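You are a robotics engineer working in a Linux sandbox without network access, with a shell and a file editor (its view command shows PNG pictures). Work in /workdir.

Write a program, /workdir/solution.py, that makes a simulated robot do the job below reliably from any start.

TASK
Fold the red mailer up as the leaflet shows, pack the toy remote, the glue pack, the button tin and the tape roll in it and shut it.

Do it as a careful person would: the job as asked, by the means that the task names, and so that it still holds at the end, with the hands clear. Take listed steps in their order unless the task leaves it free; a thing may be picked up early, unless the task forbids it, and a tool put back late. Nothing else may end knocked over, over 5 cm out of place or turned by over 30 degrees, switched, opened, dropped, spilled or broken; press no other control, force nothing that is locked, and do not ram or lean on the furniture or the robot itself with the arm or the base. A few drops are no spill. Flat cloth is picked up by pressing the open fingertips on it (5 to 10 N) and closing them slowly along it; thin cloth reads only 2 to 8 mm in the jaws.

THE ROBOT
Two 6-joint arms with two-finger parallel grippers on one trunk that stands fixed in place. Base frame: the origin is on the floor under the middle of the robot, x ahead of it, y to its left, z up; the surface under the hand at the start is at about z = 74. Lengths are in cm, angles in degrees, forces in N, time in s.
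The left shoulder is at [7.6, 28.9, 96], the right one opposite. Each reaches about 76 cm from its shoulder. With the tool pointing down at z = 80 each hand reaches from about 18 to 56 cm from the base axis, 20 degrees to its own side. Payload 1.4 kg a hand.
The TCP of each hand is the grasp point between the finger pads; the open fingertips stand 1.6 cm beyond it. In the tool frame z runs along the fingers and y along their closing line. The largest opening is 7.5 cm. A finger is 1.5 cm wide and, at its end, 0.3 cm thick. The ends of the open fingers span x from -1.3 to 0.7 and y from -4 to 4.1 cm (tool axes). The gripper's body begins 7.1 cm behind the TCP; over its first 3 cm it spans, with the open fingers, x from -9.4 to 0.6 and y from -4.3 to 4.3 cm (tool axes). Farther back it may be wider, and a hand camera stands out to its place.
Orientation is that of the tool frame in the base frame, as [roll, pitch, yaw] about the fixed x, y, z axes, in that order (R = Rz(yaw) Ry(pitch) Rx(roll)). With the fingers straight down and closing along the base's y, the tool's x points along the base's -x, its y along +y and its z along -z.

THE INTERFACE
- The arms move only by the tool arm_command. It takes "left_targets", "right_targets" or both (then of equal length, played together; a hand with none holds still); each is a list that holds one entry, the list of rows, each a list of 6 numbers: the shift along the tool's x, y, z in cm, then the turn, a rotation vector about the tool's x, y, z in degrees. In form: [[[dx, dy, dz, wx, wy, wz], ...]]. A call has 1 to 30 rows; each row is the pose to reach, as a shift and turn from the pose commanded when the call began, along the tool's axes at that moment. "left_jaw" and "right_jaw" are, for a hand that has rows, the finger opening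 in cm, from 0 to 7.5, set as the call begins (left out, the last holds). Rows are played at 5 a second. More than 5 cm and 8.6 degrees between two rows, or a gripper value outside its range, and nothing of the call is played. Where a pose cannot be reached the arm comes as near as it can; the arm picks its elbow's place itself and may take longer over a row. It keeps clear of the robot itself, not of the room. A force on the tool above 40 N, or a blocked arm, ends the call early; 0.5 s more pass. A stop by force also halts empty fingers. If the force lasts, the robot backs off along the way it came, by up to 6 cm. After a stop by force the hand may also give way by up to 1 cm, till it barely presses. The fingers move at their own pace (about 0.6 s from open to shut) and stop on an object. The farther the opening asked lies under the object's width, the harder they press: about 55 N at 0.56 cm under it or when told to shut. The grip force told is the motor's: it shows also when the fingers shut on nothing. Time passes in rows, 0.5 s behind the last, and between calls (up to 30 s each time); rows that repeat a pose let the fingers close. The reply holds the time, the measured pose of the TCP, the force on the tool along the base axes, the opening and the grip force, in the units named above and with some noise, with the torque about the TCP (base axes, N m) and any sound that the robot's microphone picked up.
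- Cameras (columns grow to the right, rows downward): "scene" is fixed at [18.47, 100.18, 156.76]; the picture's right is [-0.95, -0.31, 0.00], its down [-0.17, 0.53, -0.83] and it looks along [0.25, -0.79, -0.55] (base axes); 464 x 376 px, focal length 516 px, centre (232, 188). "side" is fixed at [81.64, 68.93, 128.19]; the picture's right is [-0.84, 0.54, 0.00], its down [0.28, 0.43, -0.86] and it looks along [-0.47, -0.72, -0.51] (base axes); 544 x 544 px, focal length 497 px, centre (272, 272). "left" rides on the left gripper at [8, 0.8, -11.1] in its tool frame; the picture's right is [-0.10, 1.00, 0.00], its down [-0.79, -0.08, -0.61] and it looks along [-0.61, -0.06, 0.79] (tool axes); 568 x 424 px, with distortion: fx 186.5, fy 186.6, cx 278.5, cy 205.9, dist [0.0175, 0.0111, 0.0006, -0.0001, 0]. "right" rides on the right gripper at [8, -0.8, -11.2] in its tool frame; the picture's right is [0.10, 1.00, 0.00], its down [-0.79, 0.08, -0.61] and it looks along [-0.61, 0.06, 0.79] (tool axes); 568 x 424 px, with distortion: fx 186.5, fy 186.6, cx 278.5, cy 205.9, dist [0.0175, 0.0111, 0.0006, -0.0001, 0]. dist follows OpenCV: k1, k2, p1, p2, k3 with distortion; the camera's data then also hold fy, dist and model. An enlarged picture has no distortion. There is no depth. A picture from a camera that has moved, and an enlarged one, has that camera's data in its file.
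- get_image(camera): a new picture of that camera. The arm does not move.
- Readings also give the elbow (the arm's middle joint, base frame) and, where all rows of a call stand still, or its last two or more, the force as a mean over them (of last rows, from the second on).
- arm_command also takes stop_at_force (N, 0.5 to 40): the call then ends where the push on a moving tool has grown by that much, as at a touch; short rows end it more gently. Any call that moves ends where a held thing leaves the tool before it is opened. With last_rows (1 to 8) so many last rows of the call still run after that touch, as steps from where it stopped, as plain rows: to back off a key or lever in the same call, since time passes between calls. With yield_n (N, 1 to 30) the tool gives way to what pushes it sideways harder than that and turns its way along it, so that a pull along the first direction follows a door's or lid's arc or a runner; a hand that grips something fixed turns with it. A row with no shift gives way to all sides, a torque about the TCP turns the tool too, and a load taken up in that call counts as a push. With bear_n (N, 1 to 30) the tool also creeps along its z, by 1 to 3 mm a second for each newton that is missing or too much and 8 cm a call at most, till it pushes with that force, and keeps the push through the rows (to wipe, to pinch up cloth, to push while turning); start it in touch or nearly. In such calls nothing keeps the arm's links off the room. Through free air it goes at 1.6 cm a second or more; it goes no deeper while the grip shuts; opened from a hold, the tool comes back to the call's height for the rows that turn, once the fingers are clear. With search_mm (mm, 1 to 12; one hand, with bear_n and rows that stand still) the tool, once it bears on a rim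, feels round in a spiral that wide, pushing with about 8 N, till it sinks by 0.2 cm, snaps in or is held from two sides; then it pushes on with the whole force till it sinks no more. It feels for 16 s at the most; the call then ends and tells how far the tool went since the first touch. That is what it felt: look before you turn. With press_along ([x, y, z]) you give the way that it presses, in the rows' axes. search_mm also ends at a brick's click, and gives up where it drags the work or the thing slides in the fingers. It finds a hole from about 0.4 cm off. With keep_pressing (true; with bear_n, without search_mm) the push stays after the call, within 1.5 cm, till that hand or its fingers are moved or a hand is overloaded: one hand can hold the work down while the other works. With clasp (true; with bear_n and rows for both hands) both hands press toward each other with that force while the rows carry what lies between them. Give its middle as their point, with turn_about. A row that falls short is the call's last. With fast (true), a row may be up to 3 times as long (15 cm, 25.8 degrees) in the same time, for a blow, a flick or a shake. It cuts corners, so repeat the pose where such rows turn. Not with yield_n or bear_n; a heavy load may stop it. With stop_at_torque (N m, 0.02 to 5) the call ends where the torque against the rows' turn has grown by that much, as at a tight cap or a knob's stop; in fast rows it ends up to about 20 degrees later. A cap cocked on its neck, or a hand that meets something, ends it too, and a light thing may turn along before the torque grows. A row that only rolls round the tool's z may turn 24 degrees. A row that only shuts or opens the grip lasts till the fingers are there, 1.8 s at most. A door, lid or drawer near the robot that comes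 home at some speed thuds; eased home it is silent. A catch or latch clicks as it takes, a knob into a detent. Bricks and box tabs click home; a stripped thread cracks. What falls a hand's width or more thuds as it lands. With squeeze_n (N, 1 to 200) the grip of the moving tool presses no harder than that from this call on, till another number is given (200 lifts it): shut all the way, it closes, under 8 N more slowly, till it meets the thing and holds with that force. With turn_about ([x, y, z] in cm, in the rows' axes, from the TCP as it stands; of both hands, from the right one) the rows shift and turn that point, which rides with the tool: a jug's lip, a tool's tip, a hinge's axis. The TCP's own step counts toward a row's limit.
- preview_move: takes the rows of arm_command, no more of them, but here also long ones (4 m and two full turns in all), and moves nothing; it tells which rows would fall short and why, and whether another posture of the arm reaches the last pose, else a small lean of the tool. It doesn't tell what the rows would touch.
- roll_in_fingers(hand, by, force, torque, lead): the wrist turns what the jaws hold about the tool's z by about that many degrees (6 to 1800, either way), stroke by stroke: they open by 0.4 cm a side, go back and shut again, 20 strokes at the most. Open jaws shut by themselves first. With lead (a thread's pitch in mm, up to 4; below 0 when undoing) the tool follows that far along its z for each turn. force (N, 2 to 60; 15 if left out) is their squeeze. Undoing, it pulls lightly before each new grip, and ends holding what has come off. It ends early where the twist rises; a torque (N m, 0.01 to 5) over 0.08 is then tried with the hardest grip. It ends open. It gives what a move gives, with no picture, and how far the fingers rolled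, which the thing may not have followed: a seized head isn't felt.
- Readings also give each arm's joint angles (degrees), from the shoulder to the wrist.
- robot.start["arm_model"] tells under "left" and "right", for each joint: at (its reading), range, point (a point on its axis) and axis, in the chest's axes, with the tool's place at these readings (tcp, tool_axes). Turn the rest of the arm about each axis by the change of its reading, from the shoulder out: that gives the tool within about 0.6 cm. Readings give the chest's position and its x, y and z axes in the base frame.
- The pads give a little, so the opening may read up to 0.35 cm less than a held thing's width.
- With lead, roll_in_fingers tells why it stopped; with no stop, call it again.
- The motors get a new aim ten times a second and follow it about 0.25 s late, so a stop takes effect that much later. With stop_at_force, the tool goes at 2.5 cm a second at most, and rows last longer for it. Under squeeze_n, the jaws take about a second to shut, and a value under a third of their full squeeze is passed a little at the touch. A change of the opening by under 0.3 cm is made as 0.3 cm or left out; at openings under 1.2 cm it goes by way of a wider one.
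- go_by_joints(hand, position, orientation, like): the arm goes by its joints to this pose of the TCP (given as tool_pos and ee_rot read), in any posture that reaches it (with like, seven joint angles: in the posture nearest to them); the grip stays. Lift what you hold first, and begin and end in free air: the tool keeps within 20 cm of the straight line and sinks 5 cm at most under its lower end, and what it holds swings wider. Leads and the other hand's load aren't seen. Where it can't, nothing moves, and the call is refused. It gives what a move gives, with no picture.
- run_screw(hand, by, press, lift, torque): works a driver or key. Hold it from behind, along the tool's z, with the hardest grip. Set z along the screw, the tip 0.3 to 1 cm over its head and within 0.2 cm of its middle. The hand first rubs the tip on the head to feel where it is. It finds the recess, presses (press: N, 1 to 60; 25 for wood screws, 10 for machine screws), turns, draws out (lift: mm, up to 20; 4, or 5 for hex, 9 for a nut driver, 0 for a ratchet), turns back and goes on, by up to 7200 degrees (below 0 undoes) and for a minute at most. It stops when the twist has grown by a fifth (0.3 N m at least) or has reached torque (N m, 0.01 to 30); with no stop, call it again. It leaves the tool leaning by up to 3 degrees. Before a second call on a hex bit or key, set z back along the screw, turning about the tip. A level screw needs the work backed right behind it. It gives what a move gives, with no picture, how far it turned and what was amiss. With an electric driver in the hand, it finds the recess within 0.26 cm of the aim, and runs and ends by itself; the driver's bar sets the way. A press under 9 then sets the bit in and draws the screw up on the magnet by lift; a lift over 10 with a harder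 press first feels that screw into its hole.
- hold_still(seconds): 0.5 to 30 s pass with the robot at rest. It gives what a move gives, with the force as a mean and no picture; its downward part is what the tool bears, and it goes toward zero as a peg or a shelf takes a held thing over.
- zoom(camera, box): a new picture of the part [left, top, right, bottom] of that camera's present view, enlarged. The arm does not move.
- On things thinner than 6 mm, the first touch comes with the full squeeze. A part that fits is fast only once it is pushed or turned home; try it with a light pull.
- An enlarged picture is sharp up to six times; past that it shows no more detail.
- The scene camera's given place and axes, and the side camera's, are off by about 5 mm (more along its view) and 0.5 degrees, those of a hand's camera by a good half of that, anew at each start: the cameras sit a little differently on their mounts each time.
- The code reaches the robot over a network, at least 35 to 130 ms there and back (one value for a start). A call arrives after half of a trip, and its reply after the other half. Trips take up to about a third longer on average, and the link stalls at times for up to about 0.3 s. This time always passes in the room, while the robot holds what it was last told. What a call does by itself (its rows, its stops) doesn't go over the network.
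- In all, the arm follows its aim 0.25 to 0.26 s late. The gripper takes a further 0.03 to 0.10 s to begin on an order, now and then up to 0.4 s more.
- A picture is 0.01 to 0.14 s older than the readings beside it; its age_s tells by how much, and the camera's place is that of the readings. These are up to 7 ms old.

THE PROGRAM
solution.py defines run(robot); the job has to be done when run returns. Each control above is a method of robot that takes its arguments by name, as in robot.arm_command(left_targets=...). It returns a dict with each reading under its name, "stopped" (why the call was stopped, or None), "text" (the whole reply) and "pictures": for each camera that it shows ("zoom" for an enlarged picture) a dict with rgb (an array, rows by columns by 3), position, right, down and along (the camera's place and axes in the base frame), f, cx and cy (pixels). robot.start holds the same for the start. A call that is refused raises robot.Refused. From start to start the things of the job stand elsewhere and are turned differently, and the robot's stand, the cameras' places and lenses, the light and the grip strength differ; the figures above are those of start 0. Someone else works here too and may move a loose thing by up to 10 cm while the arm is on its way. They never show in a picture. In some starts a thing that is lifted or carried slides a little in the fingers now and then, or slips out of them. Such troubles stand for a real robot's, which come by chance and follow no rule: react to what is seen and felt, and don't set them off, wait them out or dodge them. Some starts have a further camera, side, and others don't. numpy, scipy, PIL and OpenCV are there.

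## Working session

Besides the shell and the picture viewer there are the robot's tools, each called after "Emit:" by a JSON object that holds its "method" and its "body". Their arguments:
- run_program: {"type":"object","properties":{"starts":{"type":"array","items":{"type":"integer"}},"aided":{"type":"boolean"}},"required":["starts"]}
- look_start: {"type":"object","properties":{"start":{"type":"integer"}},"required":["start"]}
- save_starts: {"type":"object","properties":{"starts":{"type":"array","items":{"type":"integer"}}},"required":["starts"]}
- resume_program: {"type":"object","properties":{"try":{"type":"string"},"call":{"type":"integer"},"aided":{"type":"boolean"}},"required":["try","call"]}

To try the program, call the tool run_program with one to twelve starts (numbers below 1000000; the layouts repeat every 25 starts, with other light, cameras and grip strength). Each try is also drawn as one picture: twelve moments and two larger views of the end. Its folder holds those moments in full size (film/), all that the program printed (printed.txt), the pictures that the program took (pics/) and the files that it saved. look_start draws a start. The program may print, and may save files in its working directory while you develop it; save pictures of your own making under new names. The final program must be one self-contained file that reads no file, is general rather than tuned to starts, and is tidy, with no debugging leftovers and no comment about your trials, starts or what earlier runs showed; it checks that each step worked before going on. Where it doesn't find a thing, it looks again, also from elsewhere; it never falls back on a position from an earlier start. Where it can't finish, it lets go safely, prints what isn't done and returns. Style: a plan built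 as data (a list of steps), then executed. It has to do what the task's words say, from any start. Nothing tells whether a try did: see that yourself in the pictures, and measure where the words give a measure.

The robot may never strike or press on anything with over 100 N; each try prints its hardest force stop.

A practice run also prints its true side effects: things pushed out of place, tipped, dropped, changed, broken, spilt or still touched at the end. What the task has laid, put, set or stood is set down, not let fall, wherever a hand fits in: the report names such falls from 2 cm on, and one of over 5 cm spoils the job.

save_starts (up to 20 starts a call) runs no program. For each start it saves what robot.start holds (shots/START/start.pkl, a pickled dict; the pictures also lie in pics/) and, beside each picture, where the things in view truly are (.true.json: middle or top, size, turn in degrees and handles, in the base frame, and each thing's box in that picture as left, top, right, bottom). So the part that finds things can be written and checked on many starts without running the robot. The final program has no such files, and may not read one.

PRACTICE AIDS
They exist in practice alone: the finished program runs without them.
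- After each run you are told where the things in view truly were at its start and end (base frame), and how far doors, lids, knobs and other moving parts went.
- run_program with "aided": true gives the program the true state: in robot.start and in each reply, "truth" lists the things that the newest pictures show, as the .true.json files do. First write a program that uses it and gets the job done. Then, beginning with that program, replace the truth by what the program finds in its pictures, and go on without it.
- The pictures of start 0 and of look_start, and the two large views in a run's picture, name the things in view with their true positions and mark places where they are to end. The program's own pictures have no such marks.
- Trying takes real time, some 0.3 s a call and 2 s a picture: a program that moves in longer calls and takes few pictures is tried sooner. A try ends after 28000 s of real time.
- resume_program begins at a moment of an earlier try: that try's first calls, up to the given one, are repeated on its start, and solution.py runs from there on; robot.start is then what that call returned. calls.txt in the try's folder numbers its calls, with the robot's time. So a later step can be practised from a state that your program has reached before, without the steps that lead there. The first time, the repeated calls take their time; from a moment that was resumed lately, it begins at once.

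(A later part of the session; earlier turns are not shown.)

```bash
cd /workdir; cat src/d_eye.py src/e_job.py
```

```text
# ---------------------------------------------------------------- seeing the mailer

def trace_rim(step=0.6):
    """Points along the outlines of all panels, the panel of each, and whether it lies clear of the corners."""
    points, owners, straight = [], [], []
    for owner, (_, _, _, outline) in enumerate(PANELS.values()):
        for a, b in zip(outline, np.roll(outline, -1, 0)):
            count = max(1, round(np.linalg.norm(b - a) / step))
            points += [a + (b - a) * i / count for i in range(count)]
            owners += [owner] * count
            straight += [i > 0 for i in range(count)]
    return np.array(points), np.array(owners), np.array(straight)


RIM, OWNER, STRAIGHT = trace_rim()
PANEL_STARTS = np.flatnonzero(np.diff(OWNER)) + 1


def rim_points(place, angles, eye):
    """The outline points of a mailer, on those faces of its panels that are turned to the eye."""
    T = np.array(list(panel_poses(place, angles).values()))[OWNER]
    lift = CARD * (((eye - T[:, :3, 3]) * T[:, :3, 2]).sum(1) > 0)
    return T[:, :3, 3] + T[:, :3, 0] * RIM[:, :1] + T[:, :3, 1] * RIM[:, 1:] + T[:, :3, 2] * lift[:, None]


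def sample(image, pixels, outside=0):
    """Values of an image at an array of pixel positions with two or three axes."""
    grid = np.clip(pixels - 0.5, -9, 9999).astype(np.float32).reshape(len(pixels), -1, 2)
    values = cv2.remap(image, grid[..., 0], grid[..., 1], cv2.INTER_LINEAR, borderValue=outside)
    return values.reshape(pixels.shape[:-1] + image.shape[2:])


class View:
    """A picture freed of its distortion, the place of its camera, and where it shows red card."""

    def __init__(self, camera, picture, place):
        self.camera, self.place, rgb = camera, place, picture['rgb']
        self.focal, self.centre = np.array([picture['f'], picture.get('fy', picture['f'])]), np.array([picture['cx'], picture['cy']])
        if np.any(picture.get('dist', 0)):
            lens = np.eye(3)
            lens[[0, 1], [0, 1]], lens[:2, 2] = self.focal, self.centre - 0.5
            rgb = cv2.undistort(rgb, lens, np.asarray(picture['dist'], float))
        self.colour = cv2.GaussianBlur(rgb.astype(np.float32), (0, 0), 0.7)
        red, green, blue = self.colour.transpose(2, 0, 1)
        self.redness = red - 2 * green + blue
        self.card = np.clip((np.minimum(self.redness, 1.3 * (red - blue)) / (red + 15) - 0.17) / 0.2, 0, 1)
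        brightest = self.colour.max(2)
        bright = brightest / np.percentile(brightest, 80) + (brightest - self.colour.min(2)) / (brightest + 15)
        self.clear = np.clip((bright - 0.62) / 0.2, 0, 1).astype(np.float32) * (1 - self.card)   # neither card nor the dark robot
        self.evidence = cv2.resize(self.card - self.clear, None, fx=0.5, fy=0.5, interpolation=cv2.INTER_AREA)

    def project(self, points, place=None):
        """Pixel positions of points, and the size (cm) of a pixel there."""
        seen = at(inv(self.place if place is None else place), points)
        depth = np.maximum(seen[..., 2], 1)
        return self.centre + self.focal * seen[..., :2] / depth[..., None], depth / self.focal[0]

    def on_plane(self, pixels, height):
        """The points of a level plane that these pixels show."""
        rays = np.insert((np.asarray(pixels) - self.centre) / self.focal, 2, 1, -1) @ self.place[:3, :3].T
        return self.place[:3, 3] + rays * (height - self.place[2, 3]) / np.minimum(rays[..., 2:], -0.02)

    def silhouette(self, pixels, scale=1):
        mask = np.zeros((self.card if scale == 1 else self.evidence).shape, np.uint8)
        for outline in np.split(np.round((pixels * scale - 0.5) * 8).astype(np.int32), PANEL_STARTS):
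            cv2.fillPoly(mask, [outline], 1, shift=3)
        return mask

    def overlap(self, points, place=None):
        """The area (cm2) of red card that a mailer would cover in the picture, less that of other things."""
        pixels, sizes = self.project(points, place)
        return cv2.sumElems(self.evidence * self.silhouette(pixels, 0.5))[0] * 4 * self.project(points.mean(0))[1] ** 2

    def edges(self, points, place, reach):
        """The outline points on the silhouette that have an edge of card within reach (cm); also how many could have one."""
        pixels, sizes = self.project(points, place)
        along = np.roll(pixels, -1, 0) - np.roll(pixels, 1, 0)
        along[PANEL_STARTS - 1], along[-1] = (pixels - np.roll(pixels, 1, 0))[PANEL_STARTS - 1], pixels[-1] - pixels[-2]
        normals = along[:, ::-1] * (1, -1) / (np.linalg.norm(along, axis=1)[:, None] + 1e-9)
        mask = self.silhouette(pixels).astype(np.float32)
        outward = sample(mask, pixels - 3 * normals, np.nan) - sample(mask, pixels + 3 * normals, np.nan)
        index = np.flatnonzero(STRAIGHT & (abs(outward) > 0.9) & (sizes * self.focal[0] > 4))
        if not len(index):
            return index, np.zeros((0, 2)), np.zeros((0, 2)), index
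        pixels, normals = pixels[index], normals[index] * np.sign(outward[index, None])
        span = math.ceil(np.clip(reach / np.median(sizes[index]), 2, 25))
        offsets = np.arange(-span - 3, span + 3.1, 0.5)
        line = pixels[:, None] + offsets[:, None] * normals[:, None]
        redness, card, clear = (sample(image, line) for image in (self.redness, self.card, self.clear))
        fall = redness[:, 4:-8] - redness[:, 8:-4]
        score = fall * (card[:, :-12] > 0.6) * (clear[:, 12:] > 0.5) * np.exp(-0.5 * (offsets[6:-6] / span) ** 2)
        rows, best = np.arange(len(index)), np.clip(score.argmax(1), 1, score.shape[1] - 2)
        before, peak, after = (fall[rows, best + k] for k in (-1, 0, 1))
        offset = offsets[best + 6] + 0.25 * np.clip((before - after) / np.minimum(before - 2 * peak + after, -1e-3), -2, 2)
        found = score[rows, best] > 6
        unhidden = np.minimum(*(card + clear)[:, [2 * span, 2 * span + 12]].T) > 0.5
        return index[found], (pixels + offset[:, None] * normals)[found], normals[found], index[found | unhidden]

    def misfit(self, points, place, match):
        """How far (cm) the outline lies from the edges that were found for it."""
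        index, targets, normals, _ = match
        pixels, sizes = self.project(points[index], place)
        return ((pixels - targets) * normals).sum(1) * sizes


def climb(score, x, steps, rounds=4):
    """Pattern search for the highest score, halving the steps in each round."""
    x, best = np.array(x, float), score(x)
    for moves in np.diag(steps) / 2.0 ** np.arange(rounds)[:, None, None]:
        for _ in range(12):
            before = best
            for move in moves[moves.any(1)]:
                for trial in (x + move, x - move):
                    value = score(trial)
                    if value > best:
                        x, best = trial, value
                        break
            if best == before:
                break
    return x, best


def settle(views, scene, x, spread, reaches=(0.9, 0.5, 0.3)):
    """Fits x to the edges in the views; scene(x) gives for each view the outline points and the camera's place.

    Returns x, the edges' information about it, and the share of the unhidden outline that lies on an edge."""
    guess = np.array(x, float)
    for reach in reaches:
        matches = [view.edges(*seen, reach) for view, seen in zip(views, scene(x))]

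        def misfits(x):
            return np.concatenate([view.misfit(*seen, match) for view, seen, match in zip(views, scene(x), matches)])

        fit = least_squares(lambda x: np.append(np.arcsinh(misfits(x) / (0.25 * reach)) / 2, (x - guess) / spread), x, max_nfev=6)
        x = fit.x
    slopes = fit.jac[:-len(x)]
    return x, slopes.T @ slopes, (abs(misfits(x)) < 0.25).sum() / (sum(len(match[3]) for match in matches) + 10)


def shifted(place, x):
    return place @ pose([x[0], x[1], 0], rot(Z, x[2]))


def fit_mailer(views, place, angles, loose=(), unknown=(), rough=0.5):
    """Finds the mailer near a place, with the angles of its loose panels, of which the unknown ones may be far off.

    Also tells how well the outline agrees with the pictures."""
    free = [*unknown, *(name for name in loose if name not in unknown)]

    def shape(x):
        return shifted(place, x), {**angles, **{name: angles.get(name, 0) + turn for name, turn in zip(free, x[3:])}}

    def scene(x):
        return [(rim_points(*shape(x), view.place[:3, 3]), None) for view in views]

    def score(x):
        points = rim_points(*shape(x), at(place, (0, 0, 99)))
        return sum(view.overlap(points) for view in views) - 0.05 * abs(x[3:]).sum()

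    steps = [rough, rough, 3 * rough] + [16 * (name in unknown) for name in free]
    x, _ = climb(score, np.zeros(len(steps)), steps, 3 if rough < 1 else 5)
    x, _, agreement = settle(views, scene, x, np.array([1, 1, 3] + [4] * len(free)))
    return *shape(x), agreement


def find_blank(views):
    """The rough place of the flat blank, wherever it lies on the table."""
    cell = 0.8
    xs, ys = np.arange(-15, 105, cell), np.arange(-75, 75, cell)
    ground = np.stack([*np.meshgrid(xs, ys, indexing='ij'), np.full((len(xs), len(ys)), TABLE + CARD)], -1)
    plan = sum(sample(view.card - view.clear, view.project(ground)[0]) for view in views)
    half, best = 40, (-np.inf,)
    for yaw in range(0, 360, 4):
        stencil = np.zeros((2 * half + 1, 2 * half + 1), np.float32)
        for outline in np.split(RIM @ rot(Z, yaw)[:2, :2].T, PANEL_STARTS):
            cv2.fillPoly(stencil, [np.round(outline[:, ::-1] / cell + half).astype(np.int32)], 1)
        scores = cv2.matchTemplate(plan, stencil, cv2.TM_CCORR)
        i, j = np.unravel_index(scores.argmax(), scores.shape)
        best = max(best, (scores[i, j], xs[i + half], ys[j + half], yaw))
    return on_table(*best[1:])


def sight(view, blank):
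    """The place of a camera as seen from the flat blank, the matrix that weighs departures from it, and the agreement."""
    points = rim_points(blank, {}, view.place[:3, 3])
    x, _ = climb(lambda x: view.overlap(points, view.place @ nudge(x)), np.zeros(6), [0, 0, 2, *[500 / view.focal[0]] * 2, 3])
    x, information, agreement = settle([view], lambda x: [(points, view.place @ nudge(x))], x, np.array([2, 2, 2, 3, 3, 3]), (1.4, 0.9, 0.5, 0.3))
    doubt = np.linalg.inv(information + 1e-6 * np.eye(6)) + np.diag([0.05, 0.05, 0.05, 0.15, 0.15, 0.15]) ** 2
    return inv(blank) @ view.place @ nudge(x), np.linalg.inv(np.linalg.cholesky(doubt)), agreement

# ---------------------------------------------------------------- the job's state

OTHER = {'left': 'right', 'right': 'left'}
CAMERAS = ('scene', *SIDES)


class Job(Rig):
    """The robot, and what it knows of the mailer, the table and the goods."""

    def __init__(self, robot):
        super().__init__(robot)
        self.scene_picture, self.scene_errors = robot.start['pictures']['scene'], np.zeros(6)
        self.place = self.home = on_table(39, 0, -90)         # the mailer's frame, and where it is best worked on
        self.angles, self.loose = {}, set()                   # the folds, and those that are not fixed
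        self.room = None                                      # how far each spot of the table is from anything else
        self.holder, self.grip = None, {}                     # the hand that holds the front wall, and where
        self.attempt = 0

    def target(self, side, point, spin=0, tilt=0, pitch=0, tip=TIP, push=(0, 0, 0), moment=(0, 0, 0)):
        """A hand's pose and push, given in the mailer's frame for the right hand and mirrored for the left.

        The hand points down with its camera to the front, is spun about itself, tilted outward and pitched to the front."""
        turn = rot(X, pitch) @ rot(Y, tilt) @ rot(Z, spin)
        return self.aimed(side, point, turn @ -Z, turn @ -Y, tip, push, moment)

    def aimed(self, side, point, z, x, tip=TIP, push=(0, 0, 0), moment=(0, 0, 0)):
        """As target, with the tool's z and x axes given."""
        sign = self.arms[side].sign
        mirror, tip = np.array([sign, 1, 1]), np.multiply(tip, (1, sign, 1))
        R, force = aim(z * mirror, x * mirror), push * mirror
        moment = moment * mirror * sign + np.cross(R @ (tip - TIP), force)
        return self.place @ pose(point * mirror - R @ tip, R), np.append(self.place[:3, :3] @ force, self.place[:3, :3] @ moment)

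    def parked(self, side, height=14):
        """Beside the mailer, with a good view of it."""
        return self.target(side, (24, -2, height), 0, 15, 10)

    def park(self, *sides):
        self.move({side: self.parked(side) for side in sides})

    def view(self, camera, picture=None):
        picture = picture or self.call('get_image', camera=camera)['pictures'][camera]
        if camera == 'scene':
            return View(camera, picture, camera_pose(picture) @ nudge(self.scene_errors))
        arm = self.arms[camera]
        tool = camera_pose(picture) @ inv(arm.mount)
        return View(camera, picture, arm.now() @ inv(arm.read) @ tool @ nudge(arm.errors[12:18]) @ arm.mount)

    def scene_view(self):
        """The scene camera's picture of the mailer and its surroundings, enlarged."""
        whole = self.view('scene', self.scene_picture)
        pixels, sizes = whole.project(rim_points(self.place, self.angles, whole.place[:3, 3]))
        margin, size = 8 / sizes.mean(), np.array(whole.card.shape[::-1])
        low, high = np.clip(pixels.min(0) - margin, 0, size - 40), np.clip(pixels.max(0) + margin, 40, size)
        picture = self.call('zoom', camera='scene', box=[int(value) for value in (*low, *high)])['pictures']['zoom']
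        turn = camera_pose(self.scene_picture)
        return View('scene', picture, turn @ nudge(self.scene_errors) @ inv(turn) @ camera_pose(picture))

    def locate(self, *unknown):
        """Looks where the mailer is and how its loose panels stand; the unknown ones may have turned far."""
        self.loose |= set(unknown) & set(MIDDLE_PANELS)
        views = [self.scene_view(), *map(self.view, SIDES)]
        for rough in (0.5, 4):
            place, angles, agreement = fit_mailer(views, self.place, self.angles, sorted(self.loose), unknown, rough)
            if agreement > 0.6:
                break
        need(agreement > 0.45, 'the mailer is not seen as expected')
        self.place, self.angles = place, angles
        return views


# ---------------------------------------------------------------- getting ready

LOOKOUTS = [((22, -2, 16), 0, 10, 15), ((14, 6, 8), 0, 32, 0), ((13, -7, 7), 0, 34, -6), ((13, -2, 9), -35, 8, 8),
            ((12, 1, 12), 0, 12, 50), ((12, -4, 9), 40, 5, 20), ((11, -8, 8), 90, 38, 28), ((10, -3, 8), 90, 38, -18),
            ((10, 3, 17), 90, 26, 45), ((30, 2, 16), 45, 0, 20), ((24, -2, 14), 0, 15, 10)]
CELL = 0.5
GROUND = np.stack([*np.meshgrid(np.arange(10, 90, CELL), np.arange(-70, 70, CELL), indexing='ij'), np.full((160, 280), TABLE)], -1)


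def calibrate(job, sightings):
    """Fits the blank's place and the errors of the arms and cameras to the sightings; returns their misfits."""
    arm_spread = np.r_[[2] * 6, 0.01, 0.05, 0.1, 0.5, 1, 0.01, [0.3] * 6, [0.15] * 3, [0.2] * 3]
    spread = np.r_[3, 3, 5, 0.5, 0.5, 0.9, 0.5, 0.5, 0.5, 0.4, 0.4, 0.4, 1, 1.5, 0.3, arm_spread, arm_spread]

    def unpack(z):
        shift, scene, trunk, *arms = np.split(z * spread, [3, 9, 15, 39])
        return shifted(job.place, shift), scene, {side: USUAL_ERRORS + own + np.r_[np.zeros(18), trunk] for side, own in zip(SIDES, arms)}

    def misfits(z):
        blank, scene, errors = unpack(z)
        for camera, given, q, seen, weights in sightings:
            if camera == 'scene':
                place = given @ nudge(scene)
            else:
                arm = job.arms[camera]
                place = arm.true_pose(q, errors[camera]) @ given @ nudge(errors[camera][12:18]) @ arm.mount
            off = inv(blank @ seen) @ place
            yield weights @ np.append(off[:3, 3], rotvec(off[:3, :3]))

    z = least_squares(lambda z: np.concatenate([*misfits(z), z]), np.zeros(len(spread)), loss='soft_l1', f_scale=2, max_nfev=15).x
    sizes = [np.linalg.norm(misfit) for misfit in misfits(z)]
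    job.place, job.scene_errors, errors = unpack(z)
    for side, arm in job.arms.items():
        arm.errors = errors[side]
        arm.goal = arm.now()
    return sizes


def map_room(job, views):
    """For each spot of the table, its distance from the table's edge and from all things but the blank."""
    wood, other = np.zeros((2, *GROUND.shape[:2]), np.float32)
    for view in views:
        pixels, sizes = view.project(GROUND)
        weight = sample(view.clear, pixels) * (sizes * view.focal[0] > 4) / np.maximum(sizes, 0.2)
        tint = np.diff(np.log(sample(view.colour, pixels) + 5), axis=2)
        usual = np.median(tint[(weight > 2) & (np.linalg.norm(GROUND - job.place[:3, 3], axis=2) < 28)], axis=0)
        like = np.linalg.norm(tint - usual, axis=2) < 0.16
        wood += weight * like
        other += weight * ~like
    free = (wood > np.maximum(other, 1)).astype(np.uint8)
    cells = (rim_points(job.place, {}, 99 * Z)[:, 1::-1] - GROUND[0, 0, 1::-1]) / CELL
    for outline in np.split(np.round(cells).astype(np.int32), PANEL_STARTS):
        cv2.polylines(cv2.fillPoly(free, [outline], 1), [outline], True, 1, 3)
    x, y = GROUND[..., 0], GROUND[..., 1]
    votes = np.sign(wood - other) * (x < 42) * (abs(y) < 35)
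    edge, slope = max(((edge, slope) for edge in np.arange(12, 42, CELL / 2) for slope in np.arange(-0.1, 0.101, 0.01)),
                      key=lambda line: votes[x > line[0] + line[1] * y].sum())
    job.room = cv2.distanceTransform(cv2.medianBlur(free, 5) * (x > edge + slope * y), cv2.DIST_L2, 5) * CELL


def room_at(job, points):
    return sample(job.room, (points[:, 1::-1] - GROUND[0, 0, 1::-1]) / CELL + 0.5)


def survey(job):
    """Looks at the flat blank from many sides, which shows both where it lies and where the hands truly are."""
    sightings, views = [], []
    for number, lookout in enumerate(LOOKOUTS):
        blank, job.place = job.place, on_table(39, 0, -90)
        job.move({side: job.target(side, *lookout) for side in SIDES}, dict.fromkeys(SIDES, 0), hold=1)
        pictures = {camera: job.call('get_image', camera=camera)['pictures'][camera] for camera in (SIDES if number else CAMERAS)}
        seen = [job.view(camera, picture) for camera, picture in pictures.items()]
        job.place = blank if number else find_blank(seen)
        for view in seen:
            place, weights, agreement = sight(view, job.place)
            given, arm = camera_pose(pictures[view.camera]), job.arms.get(view.camera)
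            if agreement > 0.7:
                given = inv(arm.forward(arm.q)[0]) @ given @ inv(arm.mount) if arm else given
                sightings.append((view.camera, given, arm and arm.q, place, weights))
                views.append((view, place))
        if number == 0:
            need(len(sightings) > 1, 'the blank is not found')
            calibrate(job, sightings)
    misfits = calibrate(job, sightings)
    need(len(sightings) > 1.5 * len(LOOKOUTS) and np.percentile(misfits, 85) < 6, 'the pictures of the blank disagree')
    for view, place in views:
        view.place = job.place @ place
    map_room(job, [view for view, _ in views])


def best_place(job):
    """The place, square before the robot, where both hands reach all of the blank and it has most room."""
    points = np.array([(u, v, 1.5) for u, v in RIM[::2] if v > -5.6] + [(s * 24, v, 1.5) for s in (-1, 1) for v in (-2, 0, 2)])

    def cost(x, y, yaw):
        crowding = np.maximum(0, points[:, 2] - room_at(job, at(on_table(x, y, yaw), points)))
        return (x - 39.5) ** 2 + 0.2 * y ** 2 + 0.3 * (yaw + 90) ** 2 + 30 * crowding.max() ** 2 + (crowding ** 2).sum()

    places = [(x, y, yaw) for x in np.arange(37.5, 43, 0.5) for y in range(-6, 7) for yaw in (-94, -92, -90, -88)
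              if abs(y) + 1.7 * abs(x - 39.2) < 6.6]
    return on_table(*min(places, key=lambda place: cost(*place)))


def square_up(job):
    """Slides the blank with a fingertip of each hand to where it is worked on."""
    job.home, pull = best_place(job), 3.6
    job.locate()
    for _ in range(6):
        if near(job.place, job.home, 0.6, 2):
            return
        paths, slide, before = {}, job.home @ inv(job.place), job.place
        for side, arm in job.arms.items():
            v = np.clip(arm.sign * wrap(-90 - heading(job.place)) / 6, -4, 4)
            down, over = (job.target(side, (15, v, height), 0, 10, 5)[0] for height in (CARD, 5))
            way = at(slide @ down, TIP) - at(down, TIP)
            press, drag = np.r_[-7 * Z, 0, 0, 0], np.r_[-7 * Z + pull * unit(way), 0, 0, 0]
            paths[side] = [over, down, (down, press), (down, drag), (slide @ down, drag), (slide @ down, press), slide @ down, slide @ over]
        job.move({side: path[0] for side, path in paths.items()}, dict.fromkeys(SIDES, 0))
        job.move({side: path[1:] for side, path in paths.items()}, step=1)
        job.place = job.home
        job.move({side: job.target(side, (17, 0, 11), 0, 12, 10) for side in SIDES})
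        job.locate()
        start, end, goal = (at(place, [(-15, 0, 0), (15, 0, 0)]).ravel() for place in (before, job.place, job.home))
        pull = np.clip(pull + 0.6 * (goal - end) @ unit(goal - start), 1.5, 5.5)
    need(near(job.place, job.home, 1.5, 5), 'the blank does not slide')
```

```bash
cd /workdir; cat src/f_fold.py
```

```text
# ---------------------------------------------------------------- folding the tray
# Panels and points are named as for the right hand.

def panel(name, **angles):
    """The pose of a panel in the mailer's frame at these angles of the folds."""
    def full(name):
        return name if name in MIDDLE_PANELS else 'right ' + name.replace('_', ' ')

    return panel_poses(np.eye(4), {full(key): angle for key, angle in angles.items()})[full(name)]


def spring(angle):
    """The moment (N cm) that holds a long crease when it is first bent to this angle."""
    return min(0.55 * angle + 5, 1.1 * angle)


def withdrawn(target, distance):
    return target[0] @ pose([0, 0, -distance])


def pinch(job, side, target, what, **options):
    """Shuts the fingers on one layer of card."""
    job.move({side: target}, {side: 0}, hold=3, **options)
    need(0.1 < job.arms[side].width < 0.9, f'the {side} hand missed the {what}')


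def on_floor(job, side, height=CARD, force=0, brace=(0, 0)):
    """The shut fingers on the floor panel, braced against the other hand's push."""
    return job.target(side, (-1, -3.5, height), 0, 38, -8, push=(-brace[0], -brace[1], -force))


def pin_floor(job, side):
    if job.holder != 'floor':
        job.move({side: [on_floor(job, side, 9), on_floor(job, side, 1.5)]}, {side: 0})
        job.move({side: [on_floor(job, side), on_floor(job, side, force=20)]}, step=1)
        job.holder = 'floor'


def overhangs(job):
    """Whether the front wall reaches over the table's edge, where a finger gets under it as it lies."""
    return not room_at(job, at(job.place, [(u, -9.2, 0) for u in (-5, 0, 5)])).any()


def lift_ear(job, side):
    """Catches the cut edge of the front ear with one fingertip and bends the ear up, so that a finger fits under it."""
    helper, ear, opening, edge, length = OTHER[side], side + ' front ear', 4.5, 15.35, 4.85

    def finger(u, z, inward=0, down=0):
        return job.target(side, (u, -7.4, z), 0, 15, -3, (0, -opening / 2, 1.6), (-inward, 0, -down))

    def arc(angle, force):
        return finger(edge - length + length * cos(angle), length * sin(angle), force * cos(angle), force * sin(angle) / 2)

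    def pinned(brace=0):
        return on_floor(job, helper, force=20, brace=(brace, 0))

    if overhangs(job):
        return
    job.move({side: finger(edge + 3, 8)}, {side: opening})
    pin_floor(job, helper)
    for force in (4, 3.5, 4.5, 3, 5, 4):
        job.locate()
        job.move({side: finger(edge + 1.2, 1)})
        job.move({side: [finger(edge + 0.85, 0), finger(edge + 0.75, 0, 0, 1.5), finger(edge, 0, 2, 1.5), finger(edge, 0, force, 1.5),
                         finger(edge, 0, force, 1)], helper: [pinned()] * 3 + [pinned(force / 2)]}, step=0.4, hold=1)
        job.move({side: [arc(angle, force) for angle in (1, 2.5, 5, 9, 14, 20, 26, 32)]}, hold=1)
        job.angles[ear] = 16
        job.locate(ear)
        job.move({side: [arc(28, 0.5 * force), arc(26, 0), finger(edge + 1.5, 2.5), finger(edge + 3, 6)],
                  helper: [pinned(force / 3), pinned()]}, step=0.8)
        job.angles[ear] = 10 if job.angles[ear] > 22 else 0
        if job.angles[ear]:
            return
    raise Failed('the ear stays flat')


def lift_front(job, side):
    """Pinches the lifted ear and bends the front wall up by it, so that a finger fits under the wall."""
    ear = side + ' front ear'

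    def scoop(u, z, force=0):
        return job.target(side, (u, -8.2, z), 0, 36, -5, (0, -1.3, 1.6), (-force, 0, -force))

    def held(wall, angle, share=0):
        T, moment = panel('front_ear', front=wall, front_ear=angle), share * spring(wall) / 2
        return job.aimed(side, at(T, (12.7, -8.2, CARD / 2)), T[:3, :3] @ -X, T[:3, :3] @ -Y,
                         push=moment / 2.8 * np.array([0, sin(wall), cos(wall)]), moment=-moment * X)

    if job.angles.get('front', 0) > 10 or overhangs(job):
        return
    pin_floor(job, OTHER[side])
    job.move({side: [scoop(18.5, 6), scoop(16.9, 1.8)]}, {side: 2.6})
    job.move({side: [scoop(16.6, 1.5), scoop(16.2, 0.2), scoop(15.6, 0.2, 1), scoop(14.9, 0.2, 1)]}, step=0.4)
    job.move({side: [scoop(14.2, 0.7), held(0, 50)]}, step=0.6)
    pinch(job, side, held(0, 50), 'ear')
    job.move({side: [held(wall, 50 + wall / 2.2, 1) for wall in np.linspace(0, 35, 7)]}, hold=3)
    job.move({side: [held(25, 55, 0.5), held(15, 45), held(15, 35)]})
    job.move({side: [held(15, 35)] * 2 + [withdrawn(held(15, 35), 4), job.target(side, (16, -9, 8), 45, 36, 15)]}, {side: 2.6})
    job.angles.update({'front': 15, ear: 33})
    job.locate('front')
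    need(job.angles['front'] > 8, 'the front wall stays flat')


def on_wall(job, side, angle=89, press=0, moment=0, up=0, brace=(0, 0)):
    """The hand that holds the front wall at an angle, and with it presses the mailer on the table."""
    u, tilt, radius = job.grip[side]
    point = (u, -5.4 - radius * cos(angle), CARD / 2 + radius * sin(angle) + up)
    return job.target(side, point, 90, tilt, 90 - angle, (0.6, 0, 1.6), (-brace[0], brace[1], -press), (-moment, 0, 0))


def scoop_front(job, side):
    """Gets one finger under the front wall, lifts it and shuts on it."""
    helper, pitch = OTHER[side], 30

    def finger(v, z, opening, push=(0, 0), u=5.5):
        return job.target(side, (u, v, z), 90, 44, pitch, (0.6, opening / 2, 1.6), (0, *push))

    def under(angle, opening, depth, share=1):
        across, along = share * 0.75 * spring(angle) / 5.75, share * np.interp(angle, (20, 45), (2.2, 0))
        return finger(-5.4 - 5.75 * cos(angle) + depth * sin(pitch), 5.75 * sin(angle) - depth * cos(pitch), opening,
                      (across * sin(angle) + along * cos(angle), across * cos(angle) - along * sin(angle)))

    pin_floor(job, helper)
    job.move({side: [finger(-10.5, 8, 4, u=12), finger(-11.5, 6, 4), finger(-12.2, 3, 4)]}, {side: 4})
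    for _ in range(3):
        angle = job.angles.get('front', 0)
        depth, opening = (2.55, 2.8) if angle > 27 else (2.2, 5.5) if overhangs(job) else ((5.75 * sin(angle) - 0.5) / cos(pitch), 4)
        low = min(0.5, 5.75 * sin(angle) - depth * cos(pitch))
        job.move({side: [finger(-12.2, 2.2, opening), finger(-11.9, low, opening), under(angle, opening, depth, 0)]}, {side: opening}, step=0.7)
        job.move({side: [under(lifted, opening, depth) for lifted in np.linspace(angle + 3, 60 if angle > 27 else 68, 6)],
                  helper: on_floor(job, helper, force=20, brace=(0, 3))}, step=0.6, hold=3)
        if angle > 27:
            break
        job.move({side: [under(45, opening, depth, 0.6), under(30, opening, depth, 0.2), under(24, opening, depth, 0), finger(-12.2, 2.2, opening)],
                  helper: on_floor(job, helper, force=20)}, step=0.7)
        job.angles['front'] = 36
        job.locate('front')
    job.grip[side] = (5.5, 44, 3.2)
    pinch(job, side, on_wall(job, side, 60, 3, 35), 'front wall', step=0.6)
    job.move({helper: [on_floor(job, helper), on_floor(job, helper, 11), job.parked(helper)], side: on_wall(job, side, 60, 8, 35)})
    job.holder = side


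def stand_front(job, side):
    """Bends the front wall well past upright, so that it springs back to stand by itself."""
    if job.angles.get('front', 0) < 55:
        scoop_front(job, side)
    else:
        hold_wall(job, side)
    top = max(angle for angle in range(90, 143) if angle == 90 or job.arms[side].solve(on_wall(job, side, angle)[0])[2] > 3)
    job.move({side: [on_wall(job, side, angle, 12, spring(angle) + 12 * 3.2 * cos(angle)) for angle in np.linspace(70, top, 6)]})
    job.wait(25)
    job.move({side: [on_wall(job, side, angle, 8, 1.3 * (angle - 84)) for angle in (top - 16, 105, 85)]})
    job.move({side: on_wall(job, side, 85)}, {side: 2.5}, hold=2)
    job.angles.update({'front': 83, side + ' front ear': 3})
    job.locate('front')
    need(job.angles['front'] > 72, 'the front wall does not stand')
    job.move({side: on_wall(job, side, 85)}, hold=1)
    pinch(job, side, on_wall(job, side, 85), 'front wall')
    job.move({side: on_wall(job, side, 88, 8)})
    job.angles['front'] = 88


def hold_wall(job, side, press=8, moment=0):
    """Has this hand hold the front wall, and the other one let go of it."""
    if job.holder != side:
        job.grip[side], angle = (7, 38, 3.2), job.angles['front']
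        job.move({side: [on_wall(job, side, angle, up=9), on_wall(job, side, angle, up=4)]}, {side: 3})
        job.move({side: on_wall(job, side, angle)}, step=1.5)
        pinch(job, side, on_wall(job, side, angle), 'front wall')
        release_wall(job)
    job.move({side: on_wall(job, side, 89, press, moment)})
    job.holder, job.angles['front'] = side, 89


def release_wall(job):
    side, job.holder = job.holder, None
    if side in SIDES:
        job.move({side: on_wall(job, side)})
        job.move({side: [on_wall(job, side)] * 2 + [on_wall(job, side, up=5), on_wall(job, side, up=9),
                                                    job.target(side, (16, -6, 14), 70, 30, 8), job.parked(side)]}, {side: 3})


def fold_front_ear(job, side):
    """Pinches the front ear and bends it far enough to spring back square."""
    ear = side + ' front ear'

    def held(angle, height=2.3, moment=0):
        T = panel('front_ear', front=88, front_ear=angle)
        return job.aimed(side, at(T, (14.3, -5.4 - height, CARD / 2)), T[:3, :3] @ (0.2, 1, 0), T[:3, :3] @ -X, moment=moment * Z)

    hold_wall(job, OTHER[side])
    job.locate(ear)
    start = job.angles[ear] + 11
    job.move({side: held(start, 11)}, {side: 4.5})
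    job.move({side: held(start)}, step=2)
    pinch(job, side, held(start), 'front ear')
    job.move({side: [held(angle, moment=angle / 18) for angle in np.linspace(start, 157, 9)]}, turn=8, hold=5)
    kept = job.arms[side].width > 0.1
    job.move({side: [held(angle) for angle in np.linspace(157, 88, 5)]}, turn=8)
    job.move({side: [held(88), held(88), held(88, 11), job.target(side, (18, 1, 12), 0, 25, 5)]}, {side: 3.5})
    job.angles[ear] = 86 if kept else 45
    job.locate()
    need(kept, 'the front ear slipped out of the fingers')


def fold_back_ear(job, side):
    """While the other hand lifts the blank, slips the shut fingers under the back ear; then turns the ear over."""
    helper, ear = OTHER[side], side + ' back ear'

    def under(angle, radius=3.4):
        force = min(angle, 150) / 60
        return job.target(side, at(panel('back_ear', back_ear=angle), (10.5 + radius, 7.4, -CARD)), 0, np.interp(angle, (15, 120), (40, 5)), 8,
                          push=(-force * sin(angle), 0, force * cos(angle)))

    hold_wall(job, helper)
    job.move({side: [job.target(side, (17.5, 7.4, 11), 0, 30, 8), job.target(side, (17.5, 7.4, 2), 0, 40, 8)],
              helper: [on_wall(job, helper, 86), on_wall(job, helper, 84, up=3)]}, {side: 0})
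    job.move({side: [job.target(side, (16.8, 7.4, 0.7), 0, 40, 8), under(15)]}, step=0.8)
    job.move({helper: [on_wall(job, helper, 84), on_wall(job, helper, 92, 10, 15)]}, step=1)
    job.move({side: [under(angle) for angle in np.linspace(15, 163, 11)]}, step=1, turn=4, hold=5)
    job.move({side: [under(140), under(115), under(90), under(75), under(75, 9)]}, step=1.5)
    job.park(side)
    job.angles.update({ear: 86, 'front': 91})
    job.locate(ear)
    need(job.angles[ear] > 55, 'the back ear springs back too far')
    job.angles[ear] = 87


def on_strip(job, side, u, z, tilt, outward=0, down=0):
    """The fingers at the middle of the strip that makes the side wall."""
    return job.target(side, (u, -0.5, z), 0, tilt, np.interp(u, (14, 19), (33, 0)), push=(outward, 0, -down))


def loosen_strip(job, side):
    """While the other hand lifts the blank, gets under the side strip and bends it up, so that its end stays off the table."""
    helper, outer = OTHER[side], side + ' outer'

    def path(*rows):
        return [on_strip(job, side, *row) for row in rows]

    hold_wall(job, helper)
    job.move({side: path((24.5, 11, 40), (24.5, 2, 40)), helper: [on_wall(job, helper, 86), on_wall(job, helper, 84, up=4)]}, {side: 0})
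    job.move({side: path((23.5, 1.2, 40), (21.3, 1.1, 40))}, step=0.8)
    job.move({helper: [on_wall(job, helper, 84), on_wall(job, helper, 90, 12, 10)]}, step=1)
    job.move({side: path((20.3, 3, 40, -0.3, -1), (19, 4.6, 40, -0.6, -1), (18.3, 5.3, 40, -0.8, -1))}, step=0.8, hold=2)
    job.angles.update({'front': 90, outer: 18, side + ' top': 24, side + ' inner': 14})
    job.locate(outer)
    lifted = job.angles[outer] > 2
    job.move({side: path((19, 4, 40), (20.5, 2.2, 40), (21.5, 1.1, 40), (24.5, 1.6, 40), (25, 9, 35))}, step=1.2)
    job.park(side)
    job.angles.update({outer: 5 * lifted, side + ' top': 7 * lifted, side + ' inner': 0})
    need(lifted, 'the side strip stays flat')


def recentre(job):
    """Carries the mailer by its front wall back to its place if it has crept away."""
    side = job.holder
    job.locate()
    if not near(job.place, job.home, 0.7, 2):
        lifted = on_wall(job, side, 86, up=1.5)
        job.place = blend(job.place, job.home, 1.15)
        job.move({side: [lifted, on_wall(job, side, 86, up=1.5), on_wall(job, side, 86), on_wall(job, side, 89, 8)]}, step=0.6, turn=2)
        job.locate()


def on_back_ear(job, side, angle, pitch, press=0, moment=0, brace=0, out=0):
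    """The hand that holds the back wall at an angle by its folded ear."""
    _, v, z = at(panel('back', back=angle), (0, 8.1, 2.65)) + out * np.array([0, -sin(pitch), cos(pitch)])
    return job.target(side, (10.5, v, z), 0, 0, pitch, push=(-brace, 0, -press), moment=(moment + press * (v - 5.4), 0, 0))


def take_back_ear(job, side, angle, pitch):
    job.move({side: [on_back_ear(job, side, angle, pitch + 14, out=9), on_back_ear(job, side, angle, pitch + 4, out=4)]}, {side: 3})
    job.move({side: on_back_ear(job, side, angle, pitch)}, step=1.5)
    pinch(job, side, on_back_ear(job, side, angle, pitch), 'back ear')


def turn_back(job, side, start, end, pitch):
    job.move({side: [on_back_ear(job, side, angle, pitch + angle - start, 8 + angle / 22, 0.6 * spring(angle))
                     for angle in np.linspace(start, end, 8)]}, hold=3)
    job.angles['back'] = end


def raise_back(job, side):
    """One hand turns the back wall half up by its ear, the other takes over and holds it upright."""
    helper = OTHER[side]
    hold_wall(job, helper)
    take_back_ear(job, side, 0, 2)
    turn_back(job, side, 0, 41, 2)
    release_wall(job)
    job.loose |= {'lid', 'tuck'}
    job.locate('back')
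    take_back_ear(job, helper, 41, -4)
    job.move({helper: on_back_ear(job, helper, 41, -4, 8, 17), side: on_back_ear(job, side, 41, 43)})
    job.move({side: [on_back_ear(job, side, 41, 43, out=out) for out in (0, 0, 5)] + [job.target(side, (18, -2, 12), 0, 20, 20), job.parked(side)]}, {side: 3})
    turn_back(job, helper, 41, 88, -4)
    job.holder = 'back'
    job.locate('back')
    need(job.angles['back'] > 78, 'the back wall is not upright')


def close_side(job, side):
    """Pushes the side strip up, rolls it over the ears with one finger, pinches the two walls together and seats their tabs."""
    helper, arm, clicks = OTHER[side], job.arms[side], job.clicks

    def path(*rows):
        return [on_strip(job, side, *row) for row in rows]

    def holding(brace):
        if job.holder == 'back':
            return on_back_ear(job, helper, 88, 43, 12, 32, brace)
        return on_wall(job, helper, 89, 12, 8, brace=(brace, 0))

    def tabs_catch():
        between = path((10.45, 1.1, 0))
        for squeeze in (10, 25, 200):
            job.move({side: between, helper: holding(0)}, {side: 0}, step=0.25, hold=5, squeeze_n=squeeze)
            if arm.width < 1.15:
                break
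        job.move({side: between}, {side: 3}, hold=2)
        job.move({side: between}, {side: 0}, hold=8, squeeze_n=2.5)
        caught = arm.width < 1.35
        job.move({side: between}, {side: 3}, hold=2, squeeze_n=200)
        return caught

    job.move({side: path((25, 9, 35), (24.3, 2, 40), (23.4, 0.7, 40), (21.3, 0.7, 40)), helper: holding(0)}, {side: 0}, step=2)
    job.move({side: path((19.5, 3.8, 40, -0.5, -1), (16.6, 6.5, 35, -1.3, -0.9), (13.6, 7.8, 22, -1.5, -0.5), (11.2, 8.4, 8, -1.5)),
              helper: holding(1)}, step=0.8, turn=5)
    job.move({side: path((11, 8.4, 4, -1.5))}, {side: 4}, hold=2)
    job.move({side: path((10.1, 7.6, 0, -1.5, 1.5), (9.75, 6.4, 0, -1.5, 3.5), (9.75, 5.5, 0, -1, 4), (9.75, 4.5, 0, 0.5, 3))}, step=SLOW)
    for _ in range(3):
        job.move({side: path((9.75, 2.2, 0, 1.5, 2.5), (9.75, 1.1, 0, 2, 1.5))}, step=0.5, hold=2)
        if tabs_catch():
            break
        job.move({side: path((9.9, 3.5, 0), (9.7, 5.6, 15, -1.5), (9.8, 6.1, 22, -1.5))}, step=0.7, turn=5)
        job.move({side: path((9.8, 5.5, 20, -2, 6), (9.8, 5, 14, -2, 9))}, step=0.15, turn=2, hold=10)
        job.move({side: path((9.75, 4, 0, 0.5, 4))}, {side: 3.6}, step=0.3, turn=3)
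    job.move({side: path((10.45, 8.5, 0))}, step=2)
    job.move({side: path((10.35, 8.5, 0))}, {side: 0}, hold=2)
    job.move({side: path((10.35, 6.2, 0), (10.35, 6.15, 0, 0, 8))}, step=0.7, hold=3)
    job.move({side: path((10.35, 6.2, 0), (10.35, 9, 0))}, step=1)
    job.move({side: [job.target(side, (17, -3, 12), 0, 12, 25), job.parked(side)]})
    need(job.clicks > clicks, 'the tabs of the side wall did not click home')
    job.angles.update({f'{side} {name}': angle for name, angle in SIDE_WALL.items()}, front=88, back=88)
    job.locate()


def leave_back(job, side):
    """This hand takes the front wall, and the other lets go of the back ear."""
    helper = OTHER[side]
    job.holder = None
    hold_wall(job, side, 12, 8)
    job.move({helper: on_back_ear(job, helper, 88, 43)})
    job.move({helper: [on_back_ear(job, helper, 88, 43, out=out) for out in (0, 0, 6)] + [job.target(helper, (19, -2, 12), 0, 20, 25), job.parked(helper)]}, {helper: 3})
    job.locate()


def finish_tray(job):
    release_wall(job)
    job.angles.update(front=90, back=90)
    job.loose -= {'front', 'back'}
    job.locate()


SLOW = 0.15
SIDE_WALL = {'front ear': 90, 'back ear': 90, 'outer': 90, 'top': 82, 'inner': 98}
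```

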